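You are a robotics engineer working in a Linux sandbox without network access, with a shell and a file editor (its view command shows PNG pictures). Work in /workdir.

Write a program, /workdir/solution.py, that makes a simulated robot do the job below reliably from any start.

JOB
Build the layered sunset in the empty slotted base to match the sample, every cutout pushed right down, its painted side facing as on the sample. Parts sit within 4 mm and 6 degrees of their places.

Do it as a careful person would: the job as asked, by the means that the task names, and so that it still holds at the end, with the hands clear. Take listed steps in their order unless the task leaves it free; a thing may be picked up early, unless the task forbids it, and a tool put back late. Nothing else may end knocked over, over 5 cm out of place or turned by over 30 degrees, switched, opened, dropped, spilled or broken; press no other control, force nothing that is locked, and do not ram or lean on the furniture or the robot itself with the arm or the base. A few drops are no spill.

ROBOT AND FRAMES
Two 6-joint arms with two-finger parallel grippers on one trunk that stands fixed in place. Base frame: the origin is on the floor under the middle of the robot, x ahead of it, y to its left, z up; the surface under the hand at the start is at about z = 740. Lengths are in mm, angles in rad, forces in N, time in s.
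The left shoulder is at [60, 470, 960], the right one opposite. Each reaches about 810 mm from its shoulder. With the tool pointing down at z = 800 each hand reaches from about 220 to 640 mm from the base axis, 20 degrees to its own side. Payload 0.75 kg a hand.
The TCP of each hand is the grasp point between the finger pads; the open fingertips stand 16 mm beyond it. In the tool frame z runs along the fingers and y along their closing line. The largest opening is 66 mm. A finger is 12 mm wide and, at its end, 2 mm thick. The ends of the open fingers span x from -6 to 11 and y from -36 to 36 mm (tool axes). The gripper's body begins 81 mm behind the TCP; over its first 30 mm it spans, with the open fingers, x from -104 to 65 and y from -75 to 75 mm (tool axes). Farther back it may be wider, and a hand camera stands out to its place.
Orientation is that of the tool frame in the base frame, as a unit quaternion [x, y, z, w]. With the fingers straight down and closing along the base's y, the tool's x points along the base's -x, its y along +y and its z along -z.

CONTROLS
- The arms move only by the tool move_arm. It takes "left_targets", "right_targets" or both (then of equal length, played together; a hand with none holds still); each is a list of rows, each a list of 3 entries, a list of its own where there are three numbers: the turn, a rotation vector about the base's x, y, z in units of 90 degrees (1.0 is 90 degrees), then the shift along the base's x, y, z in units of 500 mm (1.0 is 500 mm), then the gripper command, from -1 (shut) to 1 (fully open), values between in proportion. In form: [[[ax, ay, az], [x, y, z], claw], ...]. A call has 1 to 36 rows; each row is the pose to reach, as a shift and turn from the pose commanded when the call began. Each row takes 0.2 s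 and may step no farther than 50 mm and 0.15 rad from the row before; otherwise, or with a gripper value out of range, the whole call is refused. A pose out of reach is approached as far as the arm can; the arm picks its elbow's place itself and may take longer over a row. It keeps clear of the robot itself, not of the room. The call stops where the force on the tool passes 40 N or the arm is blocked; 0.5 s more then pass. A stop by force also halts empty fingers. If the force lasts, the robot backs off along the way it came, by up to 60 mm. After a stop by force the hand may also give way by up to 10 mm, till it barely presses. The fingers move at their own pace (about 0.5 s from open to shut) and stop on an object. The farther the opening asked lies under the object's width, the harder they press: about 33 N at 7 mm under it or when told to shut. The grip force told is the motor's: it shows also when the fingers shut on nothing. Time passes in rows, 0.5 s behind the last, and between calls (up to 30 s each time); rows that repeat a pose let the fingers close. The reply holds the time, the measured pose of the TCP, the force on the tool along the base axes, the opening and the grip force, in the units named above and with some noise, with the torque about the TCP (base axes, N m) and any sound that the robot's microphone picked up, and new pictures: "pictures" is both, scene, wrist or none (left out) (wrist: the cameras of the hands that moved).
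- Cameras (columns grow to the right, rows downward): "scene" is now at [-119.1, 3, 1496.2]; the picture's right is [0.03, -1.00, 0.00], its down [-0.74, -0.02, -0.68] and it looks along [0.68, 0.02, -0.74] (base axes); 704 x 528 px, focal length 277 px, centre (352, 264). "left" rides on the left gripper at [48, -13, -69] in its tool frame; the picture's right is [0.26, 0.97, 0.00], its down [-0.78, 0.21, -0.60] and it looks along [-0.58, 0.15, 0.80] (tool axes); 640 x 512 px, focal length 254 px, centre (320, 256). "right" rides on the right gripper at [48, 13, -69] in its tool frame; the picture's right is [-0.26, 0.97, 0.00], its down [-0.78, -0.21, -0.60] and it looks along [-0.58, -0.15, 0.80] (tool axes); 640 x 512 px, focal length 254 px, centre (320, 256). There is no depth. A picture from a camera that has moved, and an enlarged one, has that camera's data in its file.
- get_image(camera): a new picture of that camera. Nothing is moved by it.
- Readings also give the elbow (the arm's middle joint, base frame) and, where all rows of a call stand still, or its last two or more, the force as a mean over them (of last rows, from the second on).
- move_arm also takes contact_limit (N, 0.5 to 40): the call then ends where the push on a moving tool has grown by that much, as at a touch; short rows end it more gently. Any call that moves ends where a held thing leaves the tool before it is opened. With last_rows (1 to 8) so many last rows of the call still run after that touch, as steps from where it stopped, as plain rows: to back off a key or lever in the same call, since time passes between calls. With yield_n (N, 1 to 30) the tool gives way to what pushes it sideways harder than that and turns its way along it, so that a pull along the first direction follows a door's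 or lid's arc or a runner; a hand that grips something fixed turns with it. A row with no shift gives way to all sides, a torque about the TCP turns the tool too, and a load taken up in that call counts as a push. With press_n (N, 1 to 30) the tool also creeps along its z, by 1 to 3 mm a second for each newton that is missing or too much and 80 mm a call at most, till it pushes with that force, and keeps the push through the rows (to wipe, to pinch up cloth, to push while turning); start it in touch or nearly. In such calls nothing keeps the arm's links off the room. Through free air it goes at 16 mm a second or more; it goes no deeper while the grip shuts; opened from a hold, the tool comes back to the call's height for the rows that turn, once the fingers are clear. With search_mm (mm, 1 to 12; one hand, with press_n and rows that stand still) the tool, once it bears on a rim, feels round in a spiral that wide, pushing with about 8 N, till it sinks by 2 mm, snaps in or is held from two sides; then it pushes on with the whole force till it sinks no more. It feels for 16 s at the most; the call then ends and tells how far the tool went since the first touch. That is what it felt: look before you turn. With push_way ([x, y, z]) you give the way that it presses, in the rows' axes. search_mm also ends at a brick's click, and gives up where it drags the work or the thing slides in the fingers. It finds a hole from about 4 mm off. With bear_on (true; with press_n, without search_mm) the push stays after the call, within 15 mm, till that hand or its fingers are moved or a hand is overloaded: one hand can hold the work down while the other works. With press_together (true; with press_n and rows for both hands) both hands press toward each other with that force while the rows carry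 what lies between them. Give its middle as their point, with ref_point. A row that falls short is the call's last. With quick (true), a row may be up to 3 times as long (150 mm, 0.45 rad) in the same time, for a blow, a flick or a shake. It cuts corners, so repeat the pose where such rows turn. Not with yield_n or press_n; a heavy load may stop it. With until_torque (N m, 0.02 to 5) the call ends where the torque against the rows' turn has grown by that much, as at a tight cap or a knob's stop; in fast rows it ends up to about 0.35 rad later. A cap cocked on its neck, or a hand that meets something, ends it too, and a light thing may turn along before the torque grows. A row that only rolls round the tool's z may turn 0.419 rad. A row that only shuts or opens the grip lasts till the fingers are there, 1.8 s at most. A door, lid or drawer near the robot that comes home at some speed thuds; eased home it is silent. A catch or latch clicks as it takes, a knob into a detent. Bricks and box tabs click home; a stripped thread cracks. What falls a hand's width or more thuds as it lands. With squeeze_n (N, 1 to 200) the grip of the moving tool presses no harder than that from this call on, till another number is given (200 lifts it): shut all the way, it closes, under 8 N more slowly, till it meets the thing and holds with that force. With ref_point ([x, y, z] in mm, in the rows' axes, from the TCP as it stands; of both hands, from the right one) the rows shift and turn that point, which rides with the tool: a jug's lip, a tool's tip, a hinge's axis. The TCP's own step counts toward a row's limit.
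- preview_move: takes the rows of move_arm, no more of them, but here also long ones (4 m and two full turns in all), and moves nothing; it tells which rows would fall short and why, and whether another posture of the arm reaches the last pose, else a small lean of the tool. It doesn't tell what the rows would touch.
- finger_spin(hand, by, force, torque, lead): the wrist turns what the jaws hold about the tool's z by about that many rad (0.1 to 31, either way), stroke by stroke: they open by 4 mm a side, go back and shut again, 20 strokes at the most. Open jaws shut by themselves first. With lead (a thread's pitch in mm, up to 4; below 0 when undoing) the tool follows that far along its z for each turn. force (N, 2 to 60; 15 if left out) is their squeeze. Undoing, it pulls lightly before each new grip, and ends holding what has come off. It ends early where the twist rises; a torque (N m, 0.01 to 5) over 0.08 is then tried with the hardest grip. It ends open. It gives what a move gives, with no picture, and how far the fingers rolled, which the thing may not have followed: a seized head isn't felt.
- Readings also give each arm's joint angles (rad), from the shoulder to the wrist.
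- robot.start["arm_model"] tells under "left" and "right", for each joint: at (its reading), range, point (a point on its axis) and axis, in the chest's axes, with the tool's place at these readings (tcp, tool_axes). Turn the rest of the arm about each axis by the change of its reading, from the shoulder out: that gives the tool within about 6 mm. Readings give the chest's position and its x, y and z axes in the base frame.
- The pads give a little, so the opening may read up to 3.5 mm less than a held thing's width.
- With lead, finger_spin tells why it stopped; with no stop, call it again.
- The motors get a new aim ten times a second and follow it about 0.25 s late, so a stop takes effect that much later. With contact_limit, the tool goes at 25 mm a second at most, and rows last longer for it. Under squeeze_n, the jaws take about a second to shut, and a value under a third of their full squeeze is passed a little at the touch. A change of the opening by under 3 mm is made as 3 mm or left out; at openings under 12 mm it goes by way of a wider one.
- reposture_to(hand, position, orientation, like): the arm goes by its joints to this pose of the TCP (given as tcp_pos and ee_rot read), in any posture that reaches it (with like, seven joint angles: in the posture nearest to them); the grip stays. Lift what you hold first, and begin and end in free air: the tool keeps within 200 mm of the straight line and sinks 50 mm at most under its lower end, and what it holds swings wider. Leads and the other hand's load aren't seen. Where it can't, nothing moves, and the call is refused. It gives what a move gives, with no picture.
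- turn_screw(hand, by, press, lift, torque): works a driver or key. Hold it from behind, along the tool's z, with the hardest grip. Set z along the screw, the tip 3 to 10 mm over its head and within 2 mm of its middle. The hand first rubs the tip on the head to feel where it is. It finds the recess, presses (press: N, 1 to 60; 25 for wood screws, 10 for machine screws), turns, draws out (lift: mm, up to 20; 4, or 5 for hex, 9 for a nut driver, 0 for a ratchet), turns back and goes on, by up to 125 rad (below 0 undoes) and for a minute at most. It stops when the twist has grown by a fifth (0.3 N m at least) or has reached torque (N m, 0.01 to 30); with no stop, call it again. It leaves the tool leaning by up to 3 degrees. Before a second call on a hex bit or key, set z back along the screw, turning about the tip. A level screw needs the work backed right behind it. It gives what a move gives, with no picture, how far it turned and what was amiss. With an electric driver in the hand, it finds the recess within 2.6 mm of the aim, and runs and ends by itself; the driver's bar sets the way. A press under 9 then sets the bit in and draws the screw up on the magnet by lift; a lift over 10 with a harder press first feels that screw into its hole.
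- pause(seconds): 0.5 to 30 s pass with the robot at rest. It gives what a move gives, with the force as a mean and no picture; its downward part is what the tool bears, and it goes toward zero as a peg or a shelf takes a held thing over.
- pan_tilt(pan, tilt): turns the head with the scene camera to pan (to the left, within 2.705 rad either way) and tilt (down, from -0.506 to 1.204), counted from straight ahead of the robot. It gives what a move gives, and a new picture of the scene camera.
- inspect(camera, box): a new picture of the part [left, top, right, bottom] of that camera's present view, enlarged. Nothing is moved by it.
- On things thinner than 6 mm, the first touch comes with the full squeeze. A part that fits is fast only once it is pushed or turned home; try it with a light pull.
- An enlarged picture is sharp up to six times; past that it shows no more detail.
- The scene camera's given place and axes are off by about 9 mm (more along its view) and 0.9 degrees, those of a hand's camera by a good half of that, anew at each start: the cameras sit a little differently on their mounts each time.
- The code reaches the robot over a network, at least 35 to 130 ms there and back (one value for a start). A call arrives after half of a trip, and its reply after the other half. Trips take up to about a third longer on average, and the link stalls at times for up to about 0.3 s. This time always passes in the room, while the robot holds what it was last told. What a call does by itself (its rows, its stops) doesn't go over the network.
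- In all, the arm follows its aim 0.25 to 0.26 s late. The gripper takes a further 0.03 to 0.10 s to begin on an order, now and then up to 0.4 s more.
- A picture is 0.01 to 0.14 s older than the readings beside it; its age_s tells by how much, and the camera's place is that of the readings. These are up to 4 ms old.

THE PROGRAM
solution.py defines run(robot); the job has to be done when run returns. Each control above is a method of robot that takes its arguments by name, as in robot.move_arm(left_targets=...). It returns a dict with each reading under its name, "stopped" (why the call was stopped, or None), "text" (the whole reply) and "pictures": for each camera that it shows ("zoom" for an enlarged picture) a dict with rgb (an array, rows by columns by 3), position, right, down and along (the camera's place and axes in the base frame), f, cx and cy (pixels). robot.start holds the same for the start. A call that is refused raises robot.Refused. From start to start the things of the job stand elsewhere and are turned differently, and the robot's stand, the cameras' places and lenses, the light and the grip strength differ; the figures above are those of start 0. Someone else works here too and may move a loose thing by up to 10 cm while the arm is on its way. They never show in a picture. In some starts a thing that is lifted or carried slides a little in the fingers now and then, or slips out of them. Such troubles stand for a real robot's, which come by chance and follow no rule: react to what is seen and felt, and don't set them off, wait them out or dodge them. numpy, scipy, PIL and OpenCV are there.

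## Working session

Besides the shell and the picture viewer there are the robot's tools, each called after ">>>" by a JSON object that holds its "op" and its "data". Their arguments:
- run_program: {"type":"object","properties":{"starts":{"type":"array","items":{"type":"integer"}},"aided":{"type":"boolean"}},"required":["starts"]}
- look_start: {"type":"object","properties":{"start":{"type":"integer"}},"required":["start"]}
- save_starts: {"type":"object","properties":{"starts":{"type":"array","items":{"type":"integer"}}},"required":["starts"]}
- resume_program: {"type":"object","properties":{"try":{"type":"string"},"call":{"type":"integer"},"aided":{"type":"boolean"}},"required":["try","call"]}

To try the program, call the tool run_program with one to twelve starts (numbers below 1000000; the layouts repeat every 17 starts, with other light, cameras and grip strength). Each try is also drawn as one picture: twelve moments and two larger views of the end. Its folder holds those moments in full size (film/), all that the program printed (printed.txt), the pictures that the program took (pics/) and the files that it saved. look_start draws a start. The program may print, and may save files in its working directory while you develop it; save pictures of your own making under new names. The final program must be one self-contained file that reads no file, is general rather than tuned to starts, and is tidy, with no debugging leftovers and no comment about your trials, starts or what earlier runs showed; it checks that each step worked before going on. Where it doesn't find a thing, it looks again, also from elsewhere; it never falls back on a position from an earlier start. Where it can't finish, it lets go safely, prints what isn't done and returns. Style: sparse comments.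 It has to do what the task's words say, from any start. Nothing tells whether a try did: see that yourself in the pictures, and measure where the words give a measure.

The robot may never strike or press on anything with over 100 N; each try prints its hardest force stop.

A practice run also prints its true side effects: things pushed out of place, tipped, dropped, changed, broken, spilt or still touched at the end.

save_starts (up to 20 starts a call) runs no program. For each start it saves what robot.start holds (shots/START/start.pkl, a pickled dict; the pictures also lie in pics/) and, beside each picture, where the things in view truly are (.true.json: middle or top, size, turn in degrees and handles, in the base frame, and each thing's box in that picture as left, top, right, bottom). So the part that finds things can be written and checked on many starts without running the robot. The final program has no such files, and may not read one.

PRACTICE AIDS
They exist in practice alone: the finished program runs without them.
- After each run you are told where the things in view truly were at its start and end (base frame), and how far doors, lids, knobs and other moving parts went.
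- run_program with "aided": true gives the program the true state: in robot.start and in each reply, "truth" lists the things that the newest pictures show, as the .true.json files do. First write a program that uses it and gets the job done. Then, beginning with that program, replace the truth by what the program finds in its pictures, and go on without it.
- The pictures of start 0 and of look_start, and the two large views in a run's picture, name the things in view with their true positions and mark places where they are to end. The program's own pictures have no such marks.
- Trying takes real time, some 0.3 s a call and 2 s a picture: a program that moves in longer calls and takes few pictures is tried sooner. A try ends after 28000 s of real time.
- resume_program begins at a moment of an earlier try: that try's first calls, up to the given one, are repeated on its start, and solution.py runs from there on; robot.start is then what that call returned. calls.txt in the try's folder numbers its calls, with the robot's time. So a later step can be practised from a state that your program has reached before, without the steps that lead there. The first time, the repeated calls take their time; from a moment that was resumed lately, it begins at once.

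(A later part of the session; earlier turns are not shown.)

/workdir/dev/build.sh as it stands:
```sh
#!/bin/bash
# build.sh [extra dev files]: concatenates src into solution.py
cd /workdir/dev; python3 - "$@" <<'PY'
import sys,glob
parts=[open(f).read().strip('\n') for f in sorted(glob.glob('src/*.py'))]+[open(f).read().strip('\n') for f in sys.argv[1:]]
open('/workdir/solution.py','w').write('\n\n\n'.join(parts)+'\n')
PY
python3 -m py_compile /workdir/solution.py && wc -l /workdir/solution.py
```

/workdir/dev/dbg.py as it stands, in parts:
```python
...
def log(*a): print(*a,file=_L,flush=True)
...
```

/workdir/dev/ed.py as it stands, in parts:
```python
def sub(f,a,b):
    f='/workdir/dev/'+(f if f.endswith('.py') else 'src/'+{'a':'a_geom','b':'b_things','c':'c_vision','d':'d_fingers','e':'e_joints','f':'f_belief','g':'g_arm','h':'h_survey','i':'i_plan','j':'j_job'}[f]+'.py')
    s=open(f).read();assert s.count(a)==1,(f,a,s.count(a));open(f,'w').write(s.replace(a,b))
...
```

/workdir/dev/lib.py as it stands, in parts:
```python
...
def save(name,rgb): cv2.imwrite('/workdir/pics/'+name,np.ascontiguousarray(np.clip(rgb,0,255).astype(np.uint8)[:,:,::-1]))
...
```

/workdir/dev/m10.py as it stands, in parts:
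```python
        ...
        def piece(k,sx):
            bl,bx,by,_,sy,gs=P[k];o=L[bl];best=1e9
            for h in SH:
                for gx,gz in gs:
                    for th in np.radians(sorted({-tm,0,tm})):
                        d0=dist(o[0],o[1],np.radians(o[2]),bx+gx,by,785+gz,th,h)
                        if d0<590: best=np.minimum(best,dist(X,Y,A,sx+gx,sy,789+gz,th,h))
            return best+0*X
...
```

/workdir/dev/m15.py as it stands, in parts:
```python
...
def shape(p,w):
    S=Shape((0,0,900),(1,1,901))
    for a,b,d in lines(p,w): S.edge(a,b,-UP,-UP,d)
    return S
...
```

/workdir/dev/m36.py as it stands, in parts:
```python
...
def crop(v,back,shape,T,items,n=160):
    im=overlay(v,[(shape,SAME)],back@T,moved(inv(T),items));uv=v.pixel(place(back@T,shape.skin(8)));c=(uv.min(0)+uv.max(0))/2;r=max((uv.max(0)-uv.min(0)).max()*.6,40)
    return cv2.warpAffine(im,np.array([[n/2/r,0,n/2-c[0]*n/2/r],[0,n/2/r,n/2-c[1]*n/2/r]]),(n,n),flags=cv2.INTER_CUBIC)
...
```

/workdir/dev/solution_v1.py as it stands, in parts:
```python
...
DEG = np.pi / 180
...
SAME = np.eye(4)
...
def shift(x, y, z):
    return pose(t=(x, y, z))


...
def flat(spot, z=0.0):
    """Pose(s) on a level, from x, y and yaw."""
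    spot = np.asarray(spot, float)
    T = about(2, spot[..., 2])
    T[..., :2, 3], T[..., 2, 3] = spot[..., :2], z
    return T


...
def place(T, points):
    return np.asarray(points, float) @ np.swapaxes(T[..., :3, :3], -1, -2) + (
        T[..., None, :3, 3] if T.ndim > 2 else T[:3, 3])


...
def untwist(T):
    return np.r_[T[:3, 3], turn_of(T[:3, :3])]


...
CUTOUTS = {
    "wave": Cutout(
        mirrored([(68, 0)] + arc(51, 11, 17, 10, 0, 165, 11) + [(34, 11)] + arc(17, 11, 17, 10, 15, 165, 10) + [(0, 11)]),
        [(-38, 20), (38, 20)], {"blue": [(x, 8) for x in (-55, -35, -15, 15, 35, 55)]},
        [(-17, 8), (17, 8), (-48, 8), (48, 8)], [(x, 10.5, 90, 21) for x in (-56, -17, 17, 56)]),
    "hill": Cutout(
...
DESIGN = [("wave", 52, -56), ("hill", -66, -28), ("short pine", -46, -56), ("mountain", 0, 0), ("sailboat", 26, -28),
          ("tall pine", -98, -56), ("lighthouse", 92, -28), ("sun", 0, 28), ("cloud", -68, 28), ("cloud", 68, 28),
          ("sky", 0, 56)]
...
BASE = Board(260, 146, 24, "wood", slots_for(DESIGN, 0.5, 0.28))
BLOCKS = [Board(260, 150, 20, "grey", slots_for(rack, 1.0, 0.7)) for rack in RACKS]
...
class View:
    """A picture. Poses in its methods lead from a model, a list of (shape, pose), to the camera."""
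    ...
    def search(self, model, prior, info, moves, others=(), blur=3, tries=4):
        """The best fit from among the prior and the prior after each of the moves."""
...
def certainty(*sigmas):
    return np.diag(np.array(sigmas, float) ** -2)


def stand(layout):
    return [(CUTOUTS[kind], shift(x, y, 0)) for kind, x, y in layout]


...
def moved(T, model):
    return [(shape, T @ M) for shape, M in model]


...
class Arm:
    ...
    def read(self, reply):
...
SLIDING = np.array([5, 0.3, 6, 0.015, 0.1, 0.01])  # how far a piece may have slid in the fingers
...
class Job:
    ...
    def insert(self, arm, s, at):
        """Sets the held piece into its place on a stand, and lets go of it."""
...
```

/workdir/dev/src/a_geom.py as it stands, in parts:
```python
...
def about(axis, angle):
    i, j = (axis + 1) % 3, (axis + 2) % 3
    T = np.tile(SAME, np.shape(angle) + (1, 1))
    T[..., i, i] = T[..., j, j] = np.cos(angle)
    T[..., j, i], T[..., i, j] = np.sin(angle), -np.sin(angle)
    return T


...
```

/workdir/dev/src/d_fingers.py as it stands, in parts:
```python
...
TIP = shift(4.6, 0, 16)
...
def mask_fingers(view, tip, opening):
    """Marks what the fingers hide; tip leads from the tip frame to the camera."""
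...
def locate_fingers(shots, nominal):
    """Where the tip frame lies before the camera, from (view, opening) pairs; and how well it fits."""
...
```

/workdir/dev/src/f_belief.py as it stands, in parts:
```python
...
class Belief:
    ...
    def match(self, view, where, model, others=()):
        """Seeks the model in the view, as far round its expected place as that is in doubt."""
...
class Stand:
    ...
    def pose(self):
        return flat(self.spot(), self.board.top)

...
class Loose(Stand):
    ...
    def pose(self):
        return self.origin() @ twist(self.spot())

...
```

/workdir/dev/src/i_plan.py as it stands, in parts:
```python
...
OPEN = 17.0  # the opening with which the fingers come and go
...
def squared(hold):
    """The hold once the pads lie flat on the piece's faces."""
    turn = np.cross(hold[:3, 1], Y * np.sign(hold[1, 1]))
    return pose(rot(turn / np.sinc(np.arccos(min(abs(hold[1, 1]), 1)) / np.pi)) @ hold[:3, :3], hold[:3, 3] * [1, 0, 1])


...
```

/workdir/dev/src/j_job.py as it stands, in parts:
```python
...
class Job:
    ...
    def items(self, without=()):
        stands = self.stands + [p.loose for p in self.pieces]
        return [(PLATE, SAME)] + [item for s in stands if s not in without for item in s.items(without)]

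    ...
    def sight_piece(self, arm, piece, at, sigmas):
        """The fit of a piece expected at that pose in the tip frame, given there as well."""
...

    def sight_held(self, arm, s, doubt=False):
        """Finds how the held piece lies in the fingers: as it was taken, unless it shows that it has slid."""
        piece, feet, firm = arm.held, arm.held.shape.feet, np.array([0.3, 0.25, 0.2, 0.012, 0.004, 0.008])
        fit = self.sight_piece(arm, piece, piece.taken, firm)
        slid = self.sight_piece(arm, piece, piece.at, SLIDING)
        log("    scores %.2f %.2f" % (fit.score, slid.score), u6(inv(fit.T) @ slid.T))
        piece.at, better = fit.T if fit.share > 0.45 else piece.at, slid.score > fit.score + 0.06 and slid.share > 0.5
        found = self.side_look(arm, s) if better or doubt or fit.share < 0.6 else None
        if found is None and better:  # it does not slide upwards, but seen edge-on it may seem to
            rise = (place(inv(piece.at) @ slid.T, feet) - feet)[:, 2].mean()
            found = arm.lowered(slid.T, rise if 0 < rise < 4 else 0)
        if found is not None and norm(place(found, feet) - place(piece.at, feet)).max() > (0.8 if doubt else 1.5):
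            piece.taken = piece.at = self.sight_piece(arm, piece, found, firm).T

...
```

```bash
cd /workdir/dev; cat > /tmp/rep.py <<'E'
import sys,json,numpy as np,cv2
sys.path.insert(0,'/workdir/dev')
exec(open('/workdir/dev/solution_v1.py').read())
from PIL import Image
np.set_printoptions(suppress=True,precision=1,linewidth=200)
def u6(T):
    v=untwist(T);v[3:]/=DEG;return v
def load(n):
    p='/workdir/runs/047_start304/pics/'+n;d=json.load(open(p+'.json'));d['rgb']=np.array(Image.open(p+'.png').convert('RGB'));return View(d)
rng=np.random.default_rng(1)
def run1(n,board,spot,at,others,h=16):
    v=load(n);T=inv(v.camera)@flat(np.array(spot,float),board.top)
    sg=np.array([14,14,10,.014,.014,.02])
    b=v.search([(board,SAME)]+others,T,certainty(*sg),rng.normal(size=(30000,6))*sg,[(CUTOUTS['sky'],at@shift(0,0,30))],4,6)
    grip=shift(0,0,125);exp=b.T@at@shift(0,0,14+h)@grip
    oth=moved(inv(at@shift(0,0,14+h)@grip),[(board,SAME)]+others)
    m=[(CUTOUTS['sky'],inv(grip))]
    wide=np.array([10,.3,10,.015,.15,.01])
    f=v.search(m,exp,certainty(*wide),rng.normal(size=(60000,6))*wide*1.5,oth,3,8)
    g=v.search(m,exp,certainty(*SLIDING),np.random.default_rng(0).normal(size=(20000,6))*SLIDING*1.5,oth,3,3)
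    feet=lambda F:(place(inv(b.T@at)@F.T@inv(grip),CUTOUTS['sky'].feet)-CUTOUTS['sky'].feet*X).round(1).tolist()
    print(n,'board %.2f'%b.share,'wide %.2f'%f.share,u6(inv(exp)@f.T),feet(f),'| prog %.2f'%g.share,u6(inv(exp)@g.T))
if __name__=='__main__':
    oth=stand([d for d in DESIGN if d[0] not in('sky','tall pine')])
    for n in (235,241,246,253,257,263,268,272,277,285,292,308,317,322): run1('%d_zoom'%n,BASE,(292,70,-82*DEG),shift(0,56,0),oth)
    for n in (382,386,391,395,400,405,409,446,450,454,460,465,470,478,480,489,494,498,503,506): run1('%d_zoom'%n,BLOCKS[0],(430,447,-92*DEG),shift(0,55,0),stand([('tall pine',85,0)]))
E
python3 /tmp/rep.py
```

```text
235_zoom board 0.79 wide 0.87 [-0.7  0.4  2.6  0.6 -0.5  0.3] [[0.4, 1.4, 18.0], [0.4, 2.2, 19.3]] | prog 0.87 [-0.7  0.4  2.6  0.6 -0.5  0.3]
241_zoom board 0.76 wide 0.79 [ 0.1 -0.7 -6.3 -3.4  0.9 -0.8] [[-2.2, -7.7, 11.2], [-2.2, -10.0, 8.7]] | prog 0.73 [-0.9 -0.6 -6.4 -2.8  0.4 -0.5]
246_zoom board 0.75 wide 0.83 [-1.7 -0.8 -5.8 -3.5  1.1 -0.9] [[-4.3, -8.0, 11.9], [-4.4, -10.6, 9.0]] | prog 0.83 [-1.7 -0.8 -5.8 -3.5  1.1 -0.9]
253_zoom board 0.76 wide 0.91 [-0.7 -0.8 -3.8 -3.   0.5 -0.7] [[-1.9, -7.2, 13.1], [-2.0, -9.2, 11.7]] | prog 0.91 [-0.7 -0.8 -3.8 -3.   0.5 -0.7]
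257_zoom board 0.75 wide 0.80 [-1.7 -0.6 -5.8 -3.1  0.7 -1.2] [[-3.4, -6.5, 11.3], [-3.4, -9.7, 9.5]] | prog 0.74 [-2.6 -0.5 -5.9 -2.6  0.3 -0.9]
263_zoom board 0.75 wide 0.91 [-2.5 -0.8 -4.3 -3.   0.7 -0.7] [[-4.2, -7.1, 12.8], [-4.2, -9.1, 10.9]] | prog 0.91 [-2.5 -0.8 -4.3 -3.   0.7 -0.7]
268_zoom board 0.76 wide 0.81 [-2.3 -0.7 -5.9 -3.3  0.8 -1. ] [[-4.3, -7.1, 11.4], [-4.3, -10.0, 9.3]] | prog 0.81 [-2.3 -0.7 -5.9 -3.3  0.8 -1. ]
272_zoom board 0.75 wide 0.84 [-2.1 -0.7 -5.  -3.3  1.2 -1.1] [[-4.9, -7.2, 12.9], [-5.0, -10.3, 9.7]] | prog 0.81 [-2.4 -0.7 -5.  -3.2  1.  -1. ]
277_zoom board 0.75 wide 0.79 [-2.2 -0.7 -5.7 -3.5  0.8 -1. ] [[-4.2, -7.8, 11.7], [-4.2, -10.7, 9.5]] | prog 0.73 [-3.2 -0.5 -5.7 -3.1  0.3 -0.7]
285_zoom board 0.75 wide 0.84 [-1.4 -0.8 -5.8 -3.2  1.2 -1. ] [[-4.4, -7.1, 12.1], [-4.5, -9.8, 8.8]] | prog 0.83 [-1.4 -0.8 -5.8 -3.2  1.2 -1. ]
292_zoom board 0.75 wide 0.84 [-1.7 -0.8 -6.2 -3.3  0.9 -0.7] [[-3.8, -7.8, 11.2], [-3.9, -9.9, 8.9]] | prog 0.84 [-1.7 -0.8 -6.2 -3.3  0.9 -0.7]
308_zoom board 0.78 wide 0.92 [-1.2  0.4  0.1 -2.3  0.1 -0.4] [[-1.5, -4.7, 16.4], [-1.5, -5.7, 16.1]] | prog 0.92 [-1.2  0.4  0.1 -2.3  0.1 -0.4]
317_zoom board 0.75 wide 0.92 [ -2.3  -1.1 -10.5  -2.7   0.9  -0.8] [[-4.6, -6.3, 7.0], [-4.6, -8.7, 4.4]] | prog 0.92 [ -2.3  -1.1 -10.4  -2.7   0.9  -0.8]
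322_zoom board 0.76 wide 0.93 [-2.  -0.8 -5.  -2.5  0.4 -0.9] [[-2.9, -5.6, 11.6], [-2.9, -8.1, 10.7]] | prog 0.93 [-2.  -0.8 -5.  -2.5  0.4 -0.9]
382_zoom board 0.99 wide 0.93 [-2.7 -0.2  1.7 -2.3 -0.2 -0.4] [[-2.2, -5.4, 17.5], [-2.2, -6.4, 18.1]] | prog 0.93 [-2.7 -0.2  1.7 -2.3 -0.2 -0.4]
386_zoom board 0.96 wide 0.89 [-3.1 -0.5 -5.5 -2.9 -0.6 -0.8] [[-1.6, -6.3, 9.8], [-1.7, -8.6, 11.5]] | prog 0.89 [-3.  -0.5 -5.5 -2.9 -0.6 -0.8]
391_zoom board 0.96 wide 0.89 [-3.5 -0.5 -5.8 -3.  -0.6 -0.8] [[-2.0, -6.7, 9.4], [-2.0, -8.9, 11.3]] | prog 0.89 [-3.5 -0.5 -5.8 -3.  -0.6 -0.8]
395_zoom board 0.96 wide 0.89 [-3.2 -0.4 -4.9 -3.1 -0.6 -0.8] [[-1.7, -6.7, 10.4], [-1.7, -9.0, 12.3]] | prog 0.89 [-3.2 -0.4 -4.9 -3.1 -0.6 -0.8]
400_zoom board 0.95 wide 0.89 [-3.2 -0.4 -5.2 -3.1 -0.8 -1. ] [[-1.4, -6.6, 9.9], [-1.4, -9.4, 12.1]] | prog 0.89 [-3.2 -0.4 -5.2 -3.1 -0.8 -1. ]
405_zoom board 0.95 wide 0.90 [-4.3 -0.4 -5.3 -3.1 -0.8 -0.6] [[-2.4, -7.2, 9.8], [-2.4, -8.7, 12.1]] | prog 0.90 [-4.2 -0.5 -5.2 -3.1 -0.8 -0.6]
409_zoom board 0.96 wide 0.90 [-2.4 -0.4 -4.4 -3.  -0.5 -0.9] [[-1.2, -6.5, 11.1], [-1.2, -8.8, 12.6]] | prog 0.90 [-2.3 -0.4 -4.3 -3.  -0.5 -0.9]
446_zoom board 0.99 wide 0.96 [-0.1 -0.2  3.  -2.4 -0.2 -0.8] [[0.3, -5.0, 18.8], [0.3, -7.3, 19.4]] | prog 0.96 [-0.1 -0.2  3.  -2.4 -0.2 -0.8]
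450_zoom board 0.96 wide 0.88 [-3.5 -0.4 -5.3 -3.  -0.8 -0.7] [[-1.6, -6.9, 9.8], [-1.7, -8.8, 12.0]] | prog 0.88 [-3.5 -0.5 -5.3 -3.  -0.8 -0.7]
454_zoom board 0.95 wide 0.88 [-4.1 -0.5 -5.4 -3.1 -0.8 -0.7] [[-2.3, -7.1, 9.7], [-2.3, -8.9, 11.9]] | prog 0.88 [-4.  -0.5 -5.4 -3.1 -0.7 -0.7]
460_zoom board 0.96 wide 0.89 [-3.3 -0.5 -5.6 -3.2 -0.7 -0.6] [[-1.7, -7.5, 9.7], [-1.8, -9.2, 11.6]] | prog 0.89 [-3.3 -0.5 -5.6 -3.2 -0.7 -0.6]
465_zoom board 0.95 wide 0.89 [-1.6 -0.5 -5.3 -3.1 -0.6 -1. ] [[-0.1, -6.6, 10.0], [-0.2, -9.4, 11.8]] | prog 0.89 [-1.5 -0.5 -5.3 -3.1 -0.6 -1. ]
470_zoom board 0.95 wide 0.90 [-3.5 -0.4 -4.3 -2.9 -0.6 -0.7] [[-2.2, -6.6, 11.1], [-2.2, -8.5, 12.7]] | prog 0.89 [-3.5 -0.4 -4.3 -2.9 -0.6 -0.7]
478_zoom board 0.89 wide 0.91 [  4.   -1.1 -11.9  -5.7   0.5  -1.2] [[2.6, -13.1, 5.4], [2.6, -16.4, 4.1]] | prog 0.90 [  4.5  -1.1 -11.9  -5.5   0.8  -1.2]
480_zoom board 0.90 wide 0.84 [-11.1  -0.9 -17.1  -3.4  -0.2  -1.6] [[-10.7, -7.0, -1.2], [-10.7, -11.4, -0.5]] | prog 0.85 [-10.9  -1.  -17.   -3.4  -0.2  -1.6]
489_zoom board 0.93 wide 0.90 [-2.2 -0.5 -8.7 -2.4 -0.6 -1.1] [[-0.7, -4.8, 6.5], [-0.7, -7.8, 8.4]] | prog 0.90 [-2.1 -0.5 -8.7 -2.4 -0.6 -1.1]
494_zoom board 0.96 wide 0.90 [-5.1 -0.5 -6.  -3.  -0.7 -0.8] [[-3.5, -6.6, 9.2], [-3.5, -8.8, 11.2]] | prog 0.90 [-5.1 -0.5 -6.  -3.  -0.7 -0.8]
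498_zoom board 0.95 wide 0.90 [-3.  -0.5 -5.3 -3.4 -0.6 -0.8] [[-1.4, -7.6, 10.0], [-1.5, -9.7, 11.8]] | prog 0.90 [-2.9 -0.5 -5.3 -3.4 -0.6 -0.8]
503_zoom board 0.99 wide 0.90 [-2.7 -0.3 -3.1 -0.4 -0.4 -0.2] [[-1.8, -1.0, 12.4], [-1.8, -1.6, 13.5]] | prog 0.90 [-2.6 -0.3 -3.  -0.4 -0.4 -0.2]
506_zoom board 0.92 wide 0.90 [ -3.9  -0.  -25.8   0.6  -0.7   0.3] [[-2.2, 0.9, -10.8], [-2.2, 1.8, -8.8]] | prog 0.90 [ -3.7  -0.1 -25.7   0.6  -0.6   0.3]
```

```bash
cd /workdir/runs/048_start304; grep -n FINGERS log.txt; ls o22[6-9]* o23[0-6]*; python3 - <<'E'
from PIL import Image
import glob
a=Image.open('/workdir/runs/048_start304/o232l.jpg').crop((240,0,400,320)).resize((640,1280),Image.NEAREST)
fs=sorted(glob.glob('/workdir/runs/048_start304/pics/*_left.png'))
b=Image.open('/workdir/runs/047_start304/pics/239_left.png').convert('RGB').crop((240,0,400,320)).resize((640,1280),Image.BICUBIC)
c=Image.open('/workdir/runs/047_start304/pics/234_left.png').convert('RGB').crop((240,0,400,320)).resize((640,1280),Image.BICUBIC)
W=Image.new('RGB',(1920,1280));W.paste(a,(0,0));W.paste(b,(640,0));W.paste(c,(1280,0));W.save('/workdir/pics/t.png')
E
cat /workdir/dev/src/d_fingers.py; grep -n "def squared" -A12 /workdir/dev/src/*.py
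```

```text
19:FINGERS 0.85 [ 1.9 -7.6  1.6  0.4 -0.1  0.1]
37:FINGERS 0.96 [-3.5  2.9 -0.9  0.2 -0.4  0.5]
o226l.jpg
o227l.jpg
o228l.jpg
o229z.jpg
o232l.jpg
o233l.jpg
o236l.jpg
# ---------------------------------------------------------------- the fingers
# The tip frame has the tool's axes and lies midway between the ends of the fingers.

TIP = shift(4.6, 0, 16)


def finger_corners(back, opening, side):
    """Corners of a finger's section so far behind its end: near and far from the camera, inner and outer."""
    near, far = 5 + 0.201 * back, -4.97 - 0.36 * back
    inner, outer = opening / 2 + 0.12 + 0.1 * back, opening / 2 + 2.02 + 0.438 * back
    return np.array([(x, side * y, -back) for x in (near, far) for y in (inner, outer)])


def finger_model(opening):
    shape = Shape((0, 0, 900), (1, 1, 901))
    for side in (-1, 1):
        end, start, middle, root = (finger_corners(back, opening, side) for back in (0, 1, 30, 50))
        shape.edge(start[1], middle[1], -UP, -UP, (-1, -0.2 * side, 0))
        shape.edge(start[2], root[2], -UP, -UP, (0.3, side, 0))
        shape.edge(end[0] - 1.5 * X, end[2] + 1.5 * X, -UP, -UP, (0, side, -0.3))
    return [(shape, SAME)]


def mask_fingers(view, tip, opening):
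    """Marks what the fingers hide; tip leads from the tip frame to the camera."""
    for side in (-1, 1):
        blade = np.concatenate([finger_corners(back, opening, side) for back in range(0, 100, 3)])
        bulge = np.concatenate([finger_corners(back, opening, side) + (back - 45) * 0.27 * X
                                for back in range(45, 100, 3)])
        for points in (blade, bulge):
            seen = place(tip, points)
            hull = cv2.convexHull(view.pixel(seen[seen[:, 2] > 5]).round().astype(np.int32))
            cv2.fillConvexPoly(view.free, hull, 0)
    view.free = cv2.erode(view.free, np.ones((3, 3), np.uint8), iterations=round(view.f / 127))


def locate_fingers(shots, nominal):
    """Where the tip frame lies before the camera, from (view, opening) pairs; and how well it fits."""
    info = certainty(5, 5, 7, 0.01, 0.01, 0.01)
    moves = np.c_[grid(span(13, 1), span(13, 1), span(24, 1.5)) @ nominal[:3, :3], np.zeros((27 * 27 * 33, 3))]
    models = [finger_model(opening) for _, opening in shots]
    scores = sum(view.scores(model, nominal, moves, blur=2)[0] for (view, _), model in zip(shots, models))
    best = Fit(nominal)
    for _ in range(4):
        move = moves[scores.argmax()]
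        scores[norm(moves - move) < 4] = -9
        T, fits = refine_jointly([(view, SAME, model, ()) for (view, _), model in zip(shots, models)],
                                 nominal @ twist(move), nominal, info)
        fit = Fit(T, close=np.concatenate([f.close for f in fits]), score=sum(f.score for f in fits))
        best = max(best, fit, key=lambda f: f.score)
    return best


def finger_skin(opening):
    points = np.concatenate([finger_corners(back, opening, side) for back in range(0, 97, 6) for side in (-1, 1)])
    points[:, 1] = points[:, 1].clip(-opening / 2 - 29, opening / 2 + 29)
    points[:, 0] = points[:, 0].clip(-35) + (points[:, 0] > 0) * (-points[:, 2] - 45).clip(0, 35) * 0.27
    return np.r_[points, (points[1::4] + points[3::4]) / 2]


def finger_boxes(opening):
    points = finger_skin(opening)
    parts = [points[(points[:, 1] * side > 0) & (points[:, 2] <= -a) & (points[:, 2] >= -b)]
             for side in (-1, 1) for a, b in ((0, 12), (12, 36), (36, 96))]
    return [Shape(part.min(0), part.max(0)) for part in parts]


def body_boxes(side):
    """The gripper behind the fingers; side is 1 for the left hand and -1 for the right."""
    camera = sorted((0, -28 * side))
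    return [Shape((-42, -76, -128), (33, 76, -96)), Shape((-110, -25, -166), (-45, 25, -113)),
            Shape((35, camera[0], -121), (63, camera[1], -82)), Shape((-40, -35, -240), (30, 35, -130))]


def clearance(points, poses, items, enough=25.0):
    """For each item and each of the poses, the least distance from the points to it."""
    least = np.full((len(items), len(poses)), enough)
    middle = (points.min(0) + points.max(0)) / 2
    radius, points = norm(points - middle).max(), points.astype(np.float32)
    for k, (shape, T) in enumerate(items):
        local = (inv(T) @ poses).astype(np.float32)
        near = shape.gap(place(local, [middle])[:, 0]) < radius + enough
        x, y, z = np.moveaxis(local[near, :3, :3] @ points.T + local[near, :3, 3:], 1, 0)
        low, high = shape.low - enough, shape.high + enough
        close = (z < high[2]) & (y > low[1]) & (y < high[1]) & (x > low[0]) & (x < high[0])
        if close.any():
            gaps = np.full(close.shape, enough)
            gaps[close] = shape.gap(np.c_[x[close], y[close], z[close]])
            least[k, near] = gaps.min(1).clip(None, enough)
    return least
/workdir/dev/src/i_plan.py:26:def squared(hold):
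/workdir/dev/src/i_plan.py-27-    """The hold once the pads lie flat on the piece's faces."""
/workdir/dev/src/i_plan.py-28-    turn = np.cross(hold[:3, 1], Y * np.sign(hold[1, 1]))
/workdir/dev/src/i_plan.py-29-    return pose(rot(turn / np.sinc(np.arccos(min(abs(hold[1, 1]), 1)) / np.pi)) @ hold[:3, :3], hold[:3, 3] * [1, 0, 1])
/workdir/dev/src/i_plan.py-30-
/workdir/dev/src/i_plan.py-31-
/workdir/dev/src/i_plan.py-32-def upright_holds(shape):
/workdir/dev/src/i_plan.py-33-    """Tip poses on a cutout from above, and what speaks against each."""
/workdir/dev/src/i_plan.py-34-    options = list(itertools.product(shape.grips, (0, np.pi), range(3, 40, 7), (0, -5, 5)))
/workdir/dev/src/i_plan.py-35-    return (np.array([shift(x, 0, z) @ about(0, lean * DEG) @ about(2, flip) @ about(1, np.pi - tilt * DEG)
/workdir/dev/src/i_plan.py-36-                      for (x, z), flip, tilt, lean in options]),
/workdir/dev/src/i_plan.py-37-            np.array([(x / 60) ** 2 + (tilt / 28) ** 2 + 3 * (lean != 0) for (x, z), _, tilt, lean in options]))
/workdir/dev/src/i_plan.py-38-
```

View /workdir/pics/t.png

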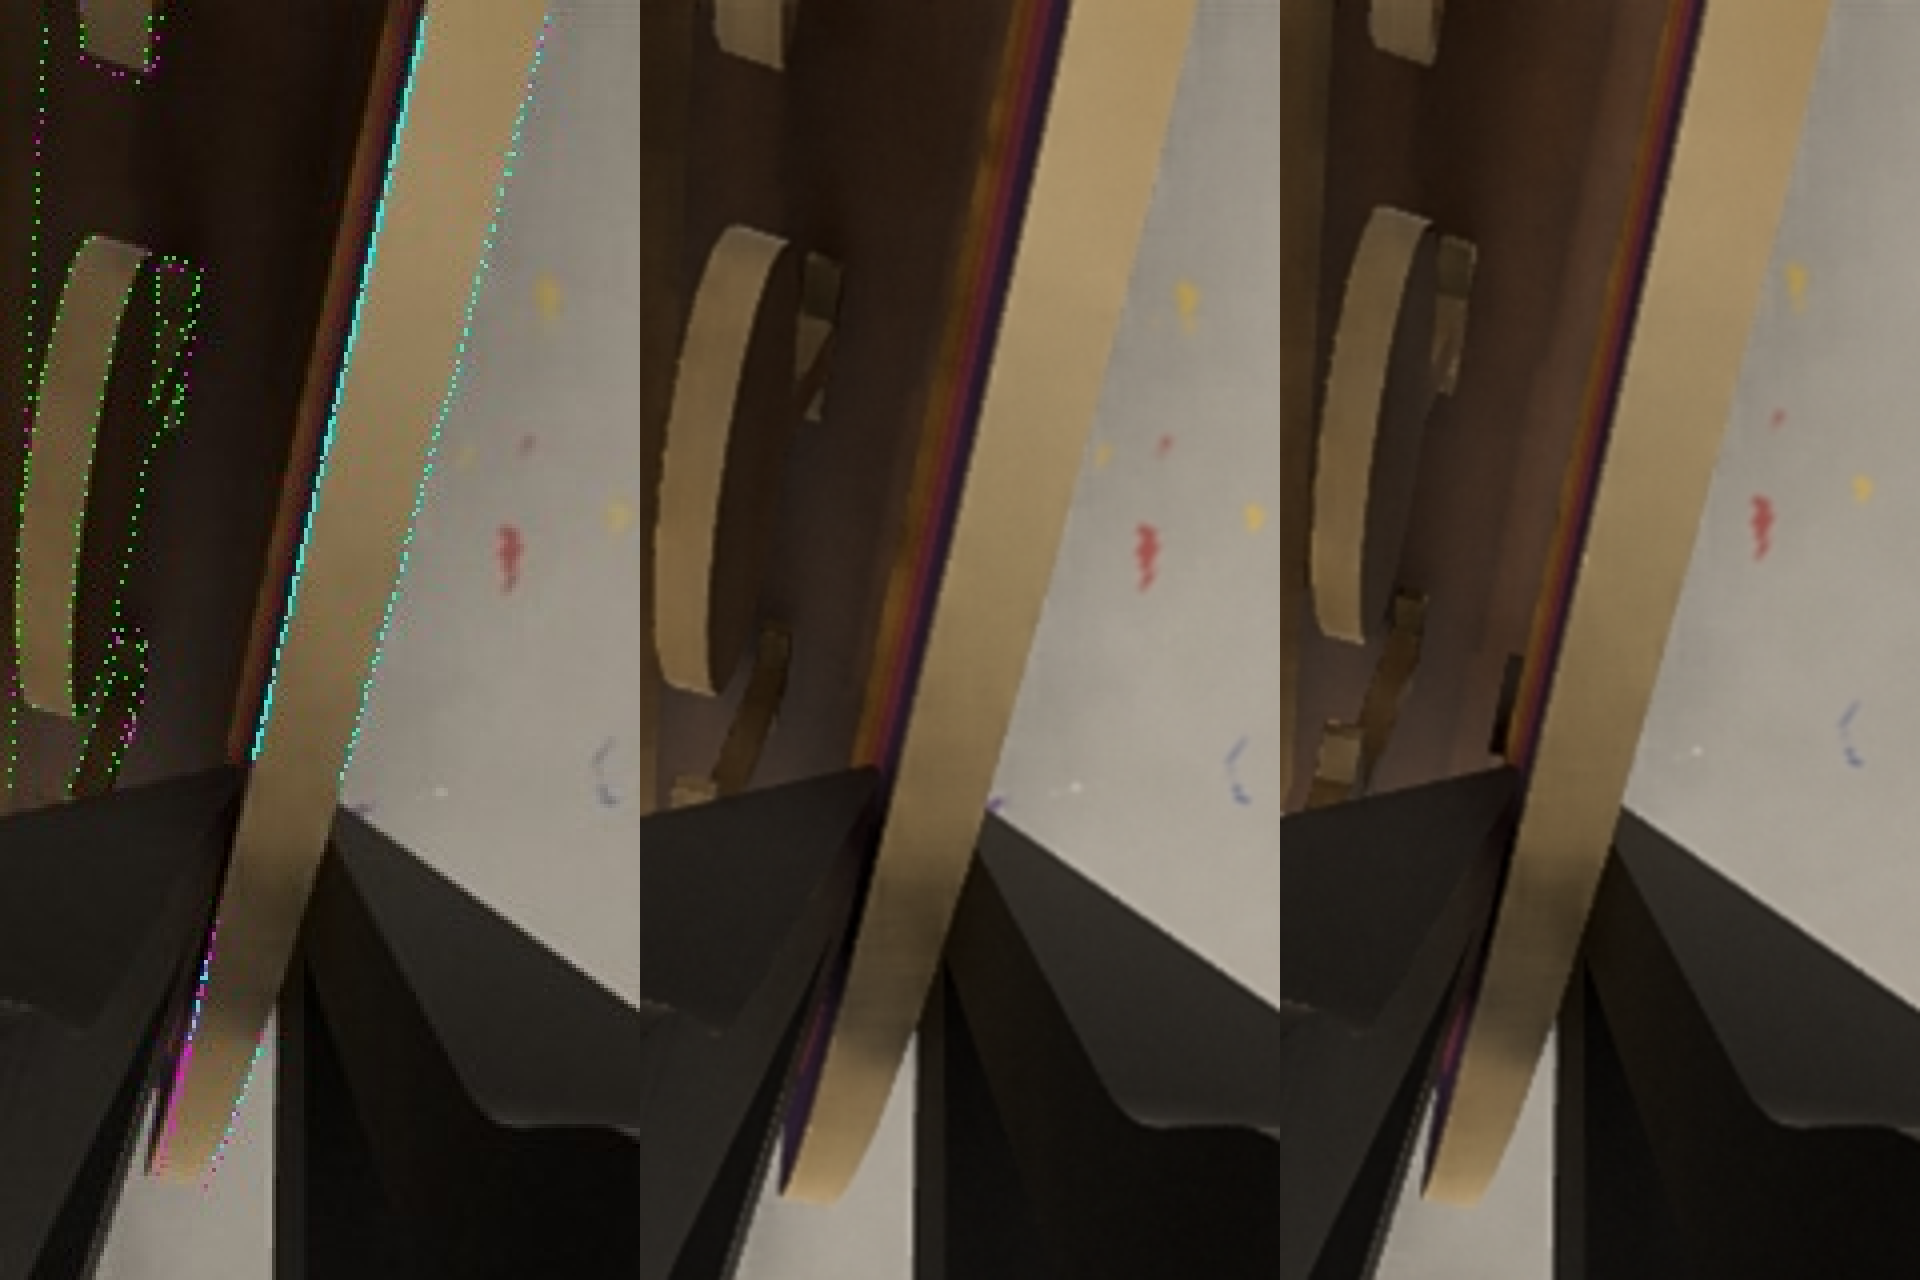

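```bash
cd /workdir; cat > /tmp/st.py <<'E'
import glob,re,numpy as np,collections
np.set_printoptions(suppress=True,precision=1,linewidth=200)
D=collections.defaultdict(list);FY=[]
for f in sorted(glob.glob('runs/0[34]*_start*/log.txt')):
    if int(f[5:8])<38: continue
    L=open(f).read().split('\n');hz=0;arm=None
    fing=[list(map(float,re.search(r'\[(.*)\]',l).group(1).split())) for l in L if l.startswith('FINGERS')][:2]
    FY+=fing
    for i,l in enumerate(L):
        m=re.match(r'FETCH (.*) (left|right) hold \[(.*?)\]',l)
        if m: hz=float(m.group(3).split()[2])+14;arm=m.group(2);fresh=True
        if l.startswith('PICK'): fresh=False
        if l.startswith('    scores') and fresh:
            m=re.search(r'piece (.*) (\d\.\d\d) n(\d+) \[(.*)\]',L[i-2])
            if m:
                v=np.array(m.group(4).split(),float);D[m.group(1)].append((v[1]+np.radians(v[3])*hz,v[3],float(m.group(2)),f[5:-8],arm,fing[arm=='right'][1] if len(fing)>1 else 0));fresh=False
for k,v in D.items():
    a=np.array([x[:3] for x in v]);print(k,len(v),'|y| pct50,90,max',np.percentile(abs(a[:,0]),[50,90,100]),'tilt',np.percentile(abs(a[:,1]),[50,90,100]))
    for x in v:
        if abs(x[0])>2: print('    ',np.array(x[:3]),x[3:])
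print(np.array(FY).std(0))
E
python3 /tmp/st.py
```

```text
wave 37 |y| pct50,90,max [0.1 0.3 0.5] tilt [0.2 0.5 0.7]
short pine 33 |y| pct50,90,max [0.2 0.4 0.6] tilt [0.1 0.3 0.5]
lighthouse 35 |y| pct50,90,max [0.2 0.7 1.1] tilt [0.2 0.5 0.9]
hill 33 |y| pct50,90,max [0.1 0.2 0.3] tilt [0.1 0.2 0.3]
sailboat 37 |y| pct50,90,max [0.2 0.4 0.6] tilt [0.2 0.3 0.4]
cloud 69 |y| pct50,90,max [0.2 0.6 0.8] tilt [0.2 0.3 0.4]
mountain 38 |y| pct50,90,max [0.2 0.3 0.5] tilt [0.1 0.2 0.4]
tall pine 29 |y| pct50,90,max [0.2 0.4 0.6] tilt [0.2 0.4 0.6]
sun 29 |y| pct50,90,max [0.1 0.2 0.4] tilt [0.1 0.2 0.3]
sky 29 |y| pct50,90,max [0.3 0.6 0.7] tilt [0.2 0.3 0.3]
[5.3 3.1 5.3 0.3 0.2 0.3]
```

```bash
cd /workdir/dev; grep -n "def setting_room" -A14 src/i_*.py | cut -c1-200; cat > /tmp/e.py <<'E'
import sys;sys.path.insert(0,'/workdir/dev')
from ed import *
f='/workdir/dev/src/j_job.py'
sub(f,'''    def sight_held(self, arm, s, doubt=False):
''','''    def sight_gripped(self, arm, at, sigmas):
        """The fit of the held piece. The pads keep it from leaning, though seen edge-on it may seem to."""
        fit = self.sight_piece(arm, arm.held, at, sigmas)
        if abs(place(inv(at) @ fit.T, arm.held.shape.feet)[:, 1]).max() > 2.5:
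            log("    LEANS", u6(inv(at) @ fit.T))
            fit = self.sight_piece(arm, arm.held, at, sigmas * [1, 1, 1, 0.01, 1, 1])
        return fit

    def sight_held(self, arm, s, doubt=False):
''')
sub(f,'''        fit = self.sight_piece(arm, piece, piece.taken, firm)
        slid = self.sight_piece(arm, piece, piece.at, SLIDING)
''','''        fit, slid = self.sight_gripped(arm, piece.taken, firm), self.sight_gripped(arm, piece.at, SLIDING)
''')
sub(f,'self.sight_piece(arm, piece, found, firm).T','self.sight_gripped(arm, found, firm).T')
E
cat ed.py; python3 /tmp/e.py; grep -n "sight_gripped" src/j_job.py
cat > /tmp/rep2.py <<'E'
exec(open('/tmp/rep.py').read().split("rng=np")[0])
import pickle
v0=load('000_left');
# nominal mount from the task text
mount=pose(Rotation.from_matrix(np.array([[.26,.97,0],[-.78,.21,-.6],[-.58,.15,.8]]).T).as_matrix(),(48,-13,-69))
shots=[(load(n),o) for n,o in (('010_left',66),('012_left',45),('015_left',30),('018_left',22))]
print('OPEN',OPEN)
shots[3]=(shots[3][0],OPEN)
F=locate_fingers(shots,inv(mount)@TIP);print(F.share,u6(inv(inv(mount)@TIP)@F.T));fing=F.T
sky=CUTOUTS['sky'];firm=np.array([0.3, 0.25, 0.2, 0.012, 0.004, 0.008])
def sp(v,at,sg):
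    grip=shift(*inv(at)[:3,3]);moves=np.random.default_rng(0).normal(size=(3000,6))*sg
    fit=v.search([(sky,inv(grip))],fing@at@grip,certainty(*sg),moves,(),2,2);fit.T=inv(fing)@fit.T@inv(grip);return fit
best=None
v=load('231_left');mask_fingers(v,fing,5.3)
for flip in (0,np.pi):
  for tilt in (3,10,17):
    at=inv(shift(0,0,125)@about(2,flip)@about(1,np.pi-tilt*DEG));f=sp(v,at,firm*[3,1,3,.01,3,1]);print(flip,tilt,'%.2f %.2f'%(f.share,f.score))
    if best is None or f.score>best[0]:best=(f.score,inv(squared(inv(f.T))))
at=best[1]
for n in (231,232,234,239,240,245,252,256,262,307,381,385,390,445,449):
    v=load('%d_left'%n);mask_fingers(v,fing,5.3);o=[]
    for sg in (firm,firm*[1,1,1,.01,1,1],SLIDING,SLIDING*[1,1,1,.01,1,1]):
        f=sp(v,at,sg);o.append('%.2f/%.2f %s'%(f.share,f.score,place(inv(at)@f.T,sky.feet)[:,1].round(1)))
    print(n,' | '.join(o))
E
python3 /tmp/rep2.py
```

```text
src/i_relay.py:43:def setting_room(arm, at, holds, items):
src/i_relay.py-44-    """The hand's clearance in setting a piece down at that pose with each of the holds; nil if it cannot."""
src/i_relay.py-45-    tips, room = at @ LIFTS[:, None] @ holds, np.zeros(len(holds))
src/i_relay.py-46-    able = (holds[:, 2, 2] < -0.7) & (abs(holds[:, 1, 1]) > 0.8) & (arm.stretch(tips[-1]) < FARTHEST + 6)
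src/i_relay.py-47-    if able.any():
src/i_relay.py-48-        room[able] = np.min([arm.room(arm.joints(T[able]), np.r_[arm.body, finger_skin(OPEN)], items).min(0) for T in tips], 0)
src/i_relay.py-49-    return room
src/i_relay.py-50-
src/i_relay.py-51-
src/i_relay.py-52-def meeting(giver, given, taker, taken, piece, items):
src/i_relay.py-53-    """The cost and the pose of the piece with which one hand best holds it out to the other."""
src/i_relay.py-54-    rng, n, shape = np.random.default_rng(0), 12000, piece.shape
src/i_relay.py-55-    tips = flat(rng.uniform((350, -150, -np.pi), (500, 150, np.pi), (n, 3)), rng.uniform(HIGH + 20, HIGH + 150, n))
src/i_relay.py-56-    poses, costs = tips @ about(1, np.pi - rng.uniform(0, 1.6, n)) @ about(2, rng.uniform(0, 2 * np.pi, n)) @ inv(given), 0
src/i_relay.py-57-    for arm, hold in ((giver, given), (taker, taken)):
def sub(f,a,b):
    f='/workdir/dev/'+(f if f.endswith('.py') else 'src/'+{'a':'a_geom','b':'b_things','c':'c_vision','d':'d_fingers','e':'e_joints','f':'f_belief','g':'g_arm','h':'h_survey','i':'i_plan','j':'j_job'}[f]+'.py')
    s=open(f).read();assert s.count(a)==1,(f,a,s.count(a));open(f,'w').write(s.replace(a,b))
def between(f,a,b,new):
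    f='/workdir/dev/'+(f if f.endswith('.py') else 'src/'+{'a':'a_geom','b':'b_things','c':'c_vision','d':'d_fingers','e':'e_joints','f':'f_belief','g':'g_arm','h':'h_survey','i':'i_plan','j':'j_job'}[f]+'.py')
    s=open(f).read();assert s.count(a)==1,(f,a,s.count(a));i=s.index(a);j=s.index(b,i+1) if b else len(s);open(f,'w').write(s[:i]+new+s[j:])
OPEN 17.0
0.874251497005988 [ 1.7 -7.6  1.4  0.6 -0.1  0.1]
0 3 0.55 0.33
0 10 0.61 0.39
0 17 0.54 0.35
3.141592653589793 3 0.41 0.33
3.141592653589793 10 0.69 0.46
3.141592653589793 17 0.59 0.41
231 0.95/0.67 [-1.3 -0.9] | 0.68/0.46 [0.1 0.4] | 0.98/0.73 [-1.3 -1. ] | 0.69/0.51 [0.3 0.4]
232 0.87/0.59 [-4.9 -3.7] | 0.77/0.49 [0.1 0.6] | 0.89/0.72 [-0.6 -0.1] | 0.83/0.64 [-0.1  0.5]
234 0.90/0.60 [-0.5 -0.1] | 0.77/0.47 [0.  0.6] | 0.98/0.72 [-0.5 -0. ] | 0.87/0.64 [-0.2  0.5]
239 0.93/0.59 [2.2 2.1] | 0.65/0.43 [-0.1  0.2] | 0.96/0.73 [2.1 2.2] | 0.74/0.56 [-0.4  0.2]
240 0.96/0.61 [0.7 0.8] | 0.85/0.55 [0.2 0.3] | 0.94/0.72 [0.7 0.8] | 0.84/0.65 [0.  0.2]
245 0.94/0.63 [0.7 0.9] | 0.85/0.55 [0.1 0.3] | 0.95/0.72 [0.7 1. ] | 0.79/0.63 [-0.1  0.3]
252 0.95/0.63 [0.5 1.1] | 0.83/0.55 [-0.   0.5] | 0.95/0.72 [0.5 1.1] | 0.83/0.63 [-0.2  0.4]
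256 0.96/0.63 [0.6 1.2] | 0.81/0.54 [-0.1  0.5] | 0.97/0.73 [0.6 1.2] | 0.82/0.63 [-0.2  0.4]
262 0.96/0.64 [0.5 0.6] | 0.96/0.62 [0.2 0.3] | 0.96/0.74 [0.4 0.7] | 0.93/0.68 [0.1 0.2]
307 0.63/0.47 [-0.2  0.2] | 0.58/0.39 [0.1 0.6] | 0.97/0.73 [-0.3  0.2] | 0.97/0.72 [-0.1  0.5]
381 0.61/0.47 [0.1 0.6] | 0.61/0.45 [0.1 0.8] | 0.99/0.77 [0.1 0.5] | 0.97/0.76 [0.1 0.4]
385 0.63/0.46 [-4.5 -3. ] | 0.46/0.33 [0.4 0.6] | 0.96/0.75 [1.  1.2] | 0.71/0.54 [0.3 0.3]
390 0.61/0.47 [-4.5 -3. ] | 0.44/0.32 [0.4 0.6] | 0.97/0.75 [1.  1.2] | 0.72/0.54 [0.3 0.3]
445 0.64/0.49 [0.1 0.6] | 0.63/0.45 [0.  0.8] | 0.97/0.75 [0.  0.4] | 0.97/0.76 [0.  0.4]
449 0.86/0.59 [-4.8 -2.7] | 0.32/0.29 [0.2 0.7] | 0.98/0.76 [0.9 1.3] | 0.69/0.55 [0.  0.4]Traceback (most recent call last):
  File "/tmp/e.py", line 4, in <module>
    sub(f,'''    def sight_held(self, arm, s, doubt=False):
    ~~~^^^^^^^^^^^^^^^^^^^^^^^^^^^^^^^^^^^^^^^^^^^^^^^^^^^^
    ''','''    def sight_gripped(self, arm, at, sigmas):
    ^^^^^^^^^^^^^^^^^^^^^^^^^^^^^^^^^^^^^^^^^^^^^^^^^^^^
    ...<7 lines>...
        def sight_held(self, arm, s, doubt=False):
        ^^^^^^^^^^^^^^^^^^^^^^^^^^^^^^^^^^^^^^^^^^
    ''')
    ^^^^
  File "/workdir/dev/ed.py", line 3, in sub
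    s=open(f).read();assert s.count(a)==1,(f,a,s.count(a));open(f,'w').write(s.replace(a,b))
      ~~~~^^^
FileNotFoundError: [Errno 2] No such file or directory: '/workdir/dev//workdir/dev/src/j_job.py'
```

```bash
cd /workdir/dev; sed -i "s#^f=.*#f='j'#; s/max() > 2.5:/max() > 2:/" /tmp/e.py; python3 /tmp/e.py; grep -n "def sight_gripped" -A26 src/j_job.py; ./build.sh dbg.py
```

```text
148:    def sight_gripped(self, arm, at, sigmas):
149-        """The fit of the held piece. The pads keep it from leaning, though seen edge-on it may seem to."""
150-        fit = self.sight_piece(arm, arm.held, at, sigmas)
151-        if abs(place(inv(at) @ fit.T, arm.held.shape.feet)[:, 1]).max() > 2:
152-            log("    LEANS", u6(inv(at) @ fit.T))
153-            fit = self.sight_piece(arm, arm.held, at, sigmas * [1, 1, 1, 0.01, 1, 1])
154-        return fit
155-
156-    def sight_held(self, arm, s, doubt=False):
157-        """Finds how the held piece lies in the fingers: as it was taken, unless it shows that it has slid."""
158-        piece, feet, firm = arm.held, arm.held.shape.feet, np.array([0.3, 0.25, 0.2, 0.012, 0.004, 0.008])
159-        fit, slid = self.sight_gripped(arm, piece.taken, firm), self.sight_gripped(arm, piece.at, SLIDING)
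160-        log("    scores %.2f %.2f" % (fit.score, slid.score), u6(inv(fit.T) @ slid.T))
161-        piece.at, better = fit.T if fit.share > 0.45 else piece.at, slid.score > fit.score + 0.06 and slid.share > 0.5
162-        found = self.side_look(arm, s) if better or doubt or fit.share < 0.6 else None
163-        if found is None and better:  # it does not slide upwards, but seen edge-on it may seem to
164-            rise = (place(inv(piece.at) @ slid.T, feet) - feet)[:, 2].mean()
165-            found = arm.lowered(slid.T, rise if 0 < rise < 4 else 0)
166-        if found is not None and norm(place(found, feet) - place(piece.at, feet)).max() > (0.8 if doubt else 1.5):
167-            piece.taken = piece.at = self.sight_gripped(arm, found, firm).T
168-
169-    def side_look(self, arm, s):
170-        """The held piece's pose in the fingers, as a camera that faces it sees it against the stand; or None."""
171-        piece, at = arm.held, arm.tip() @ arm.held.at
172-        grip = shift(*inv(piece.at)[:3, 3])
173-
174-        def facing(eye):
2325 /workdir/solution.py
```

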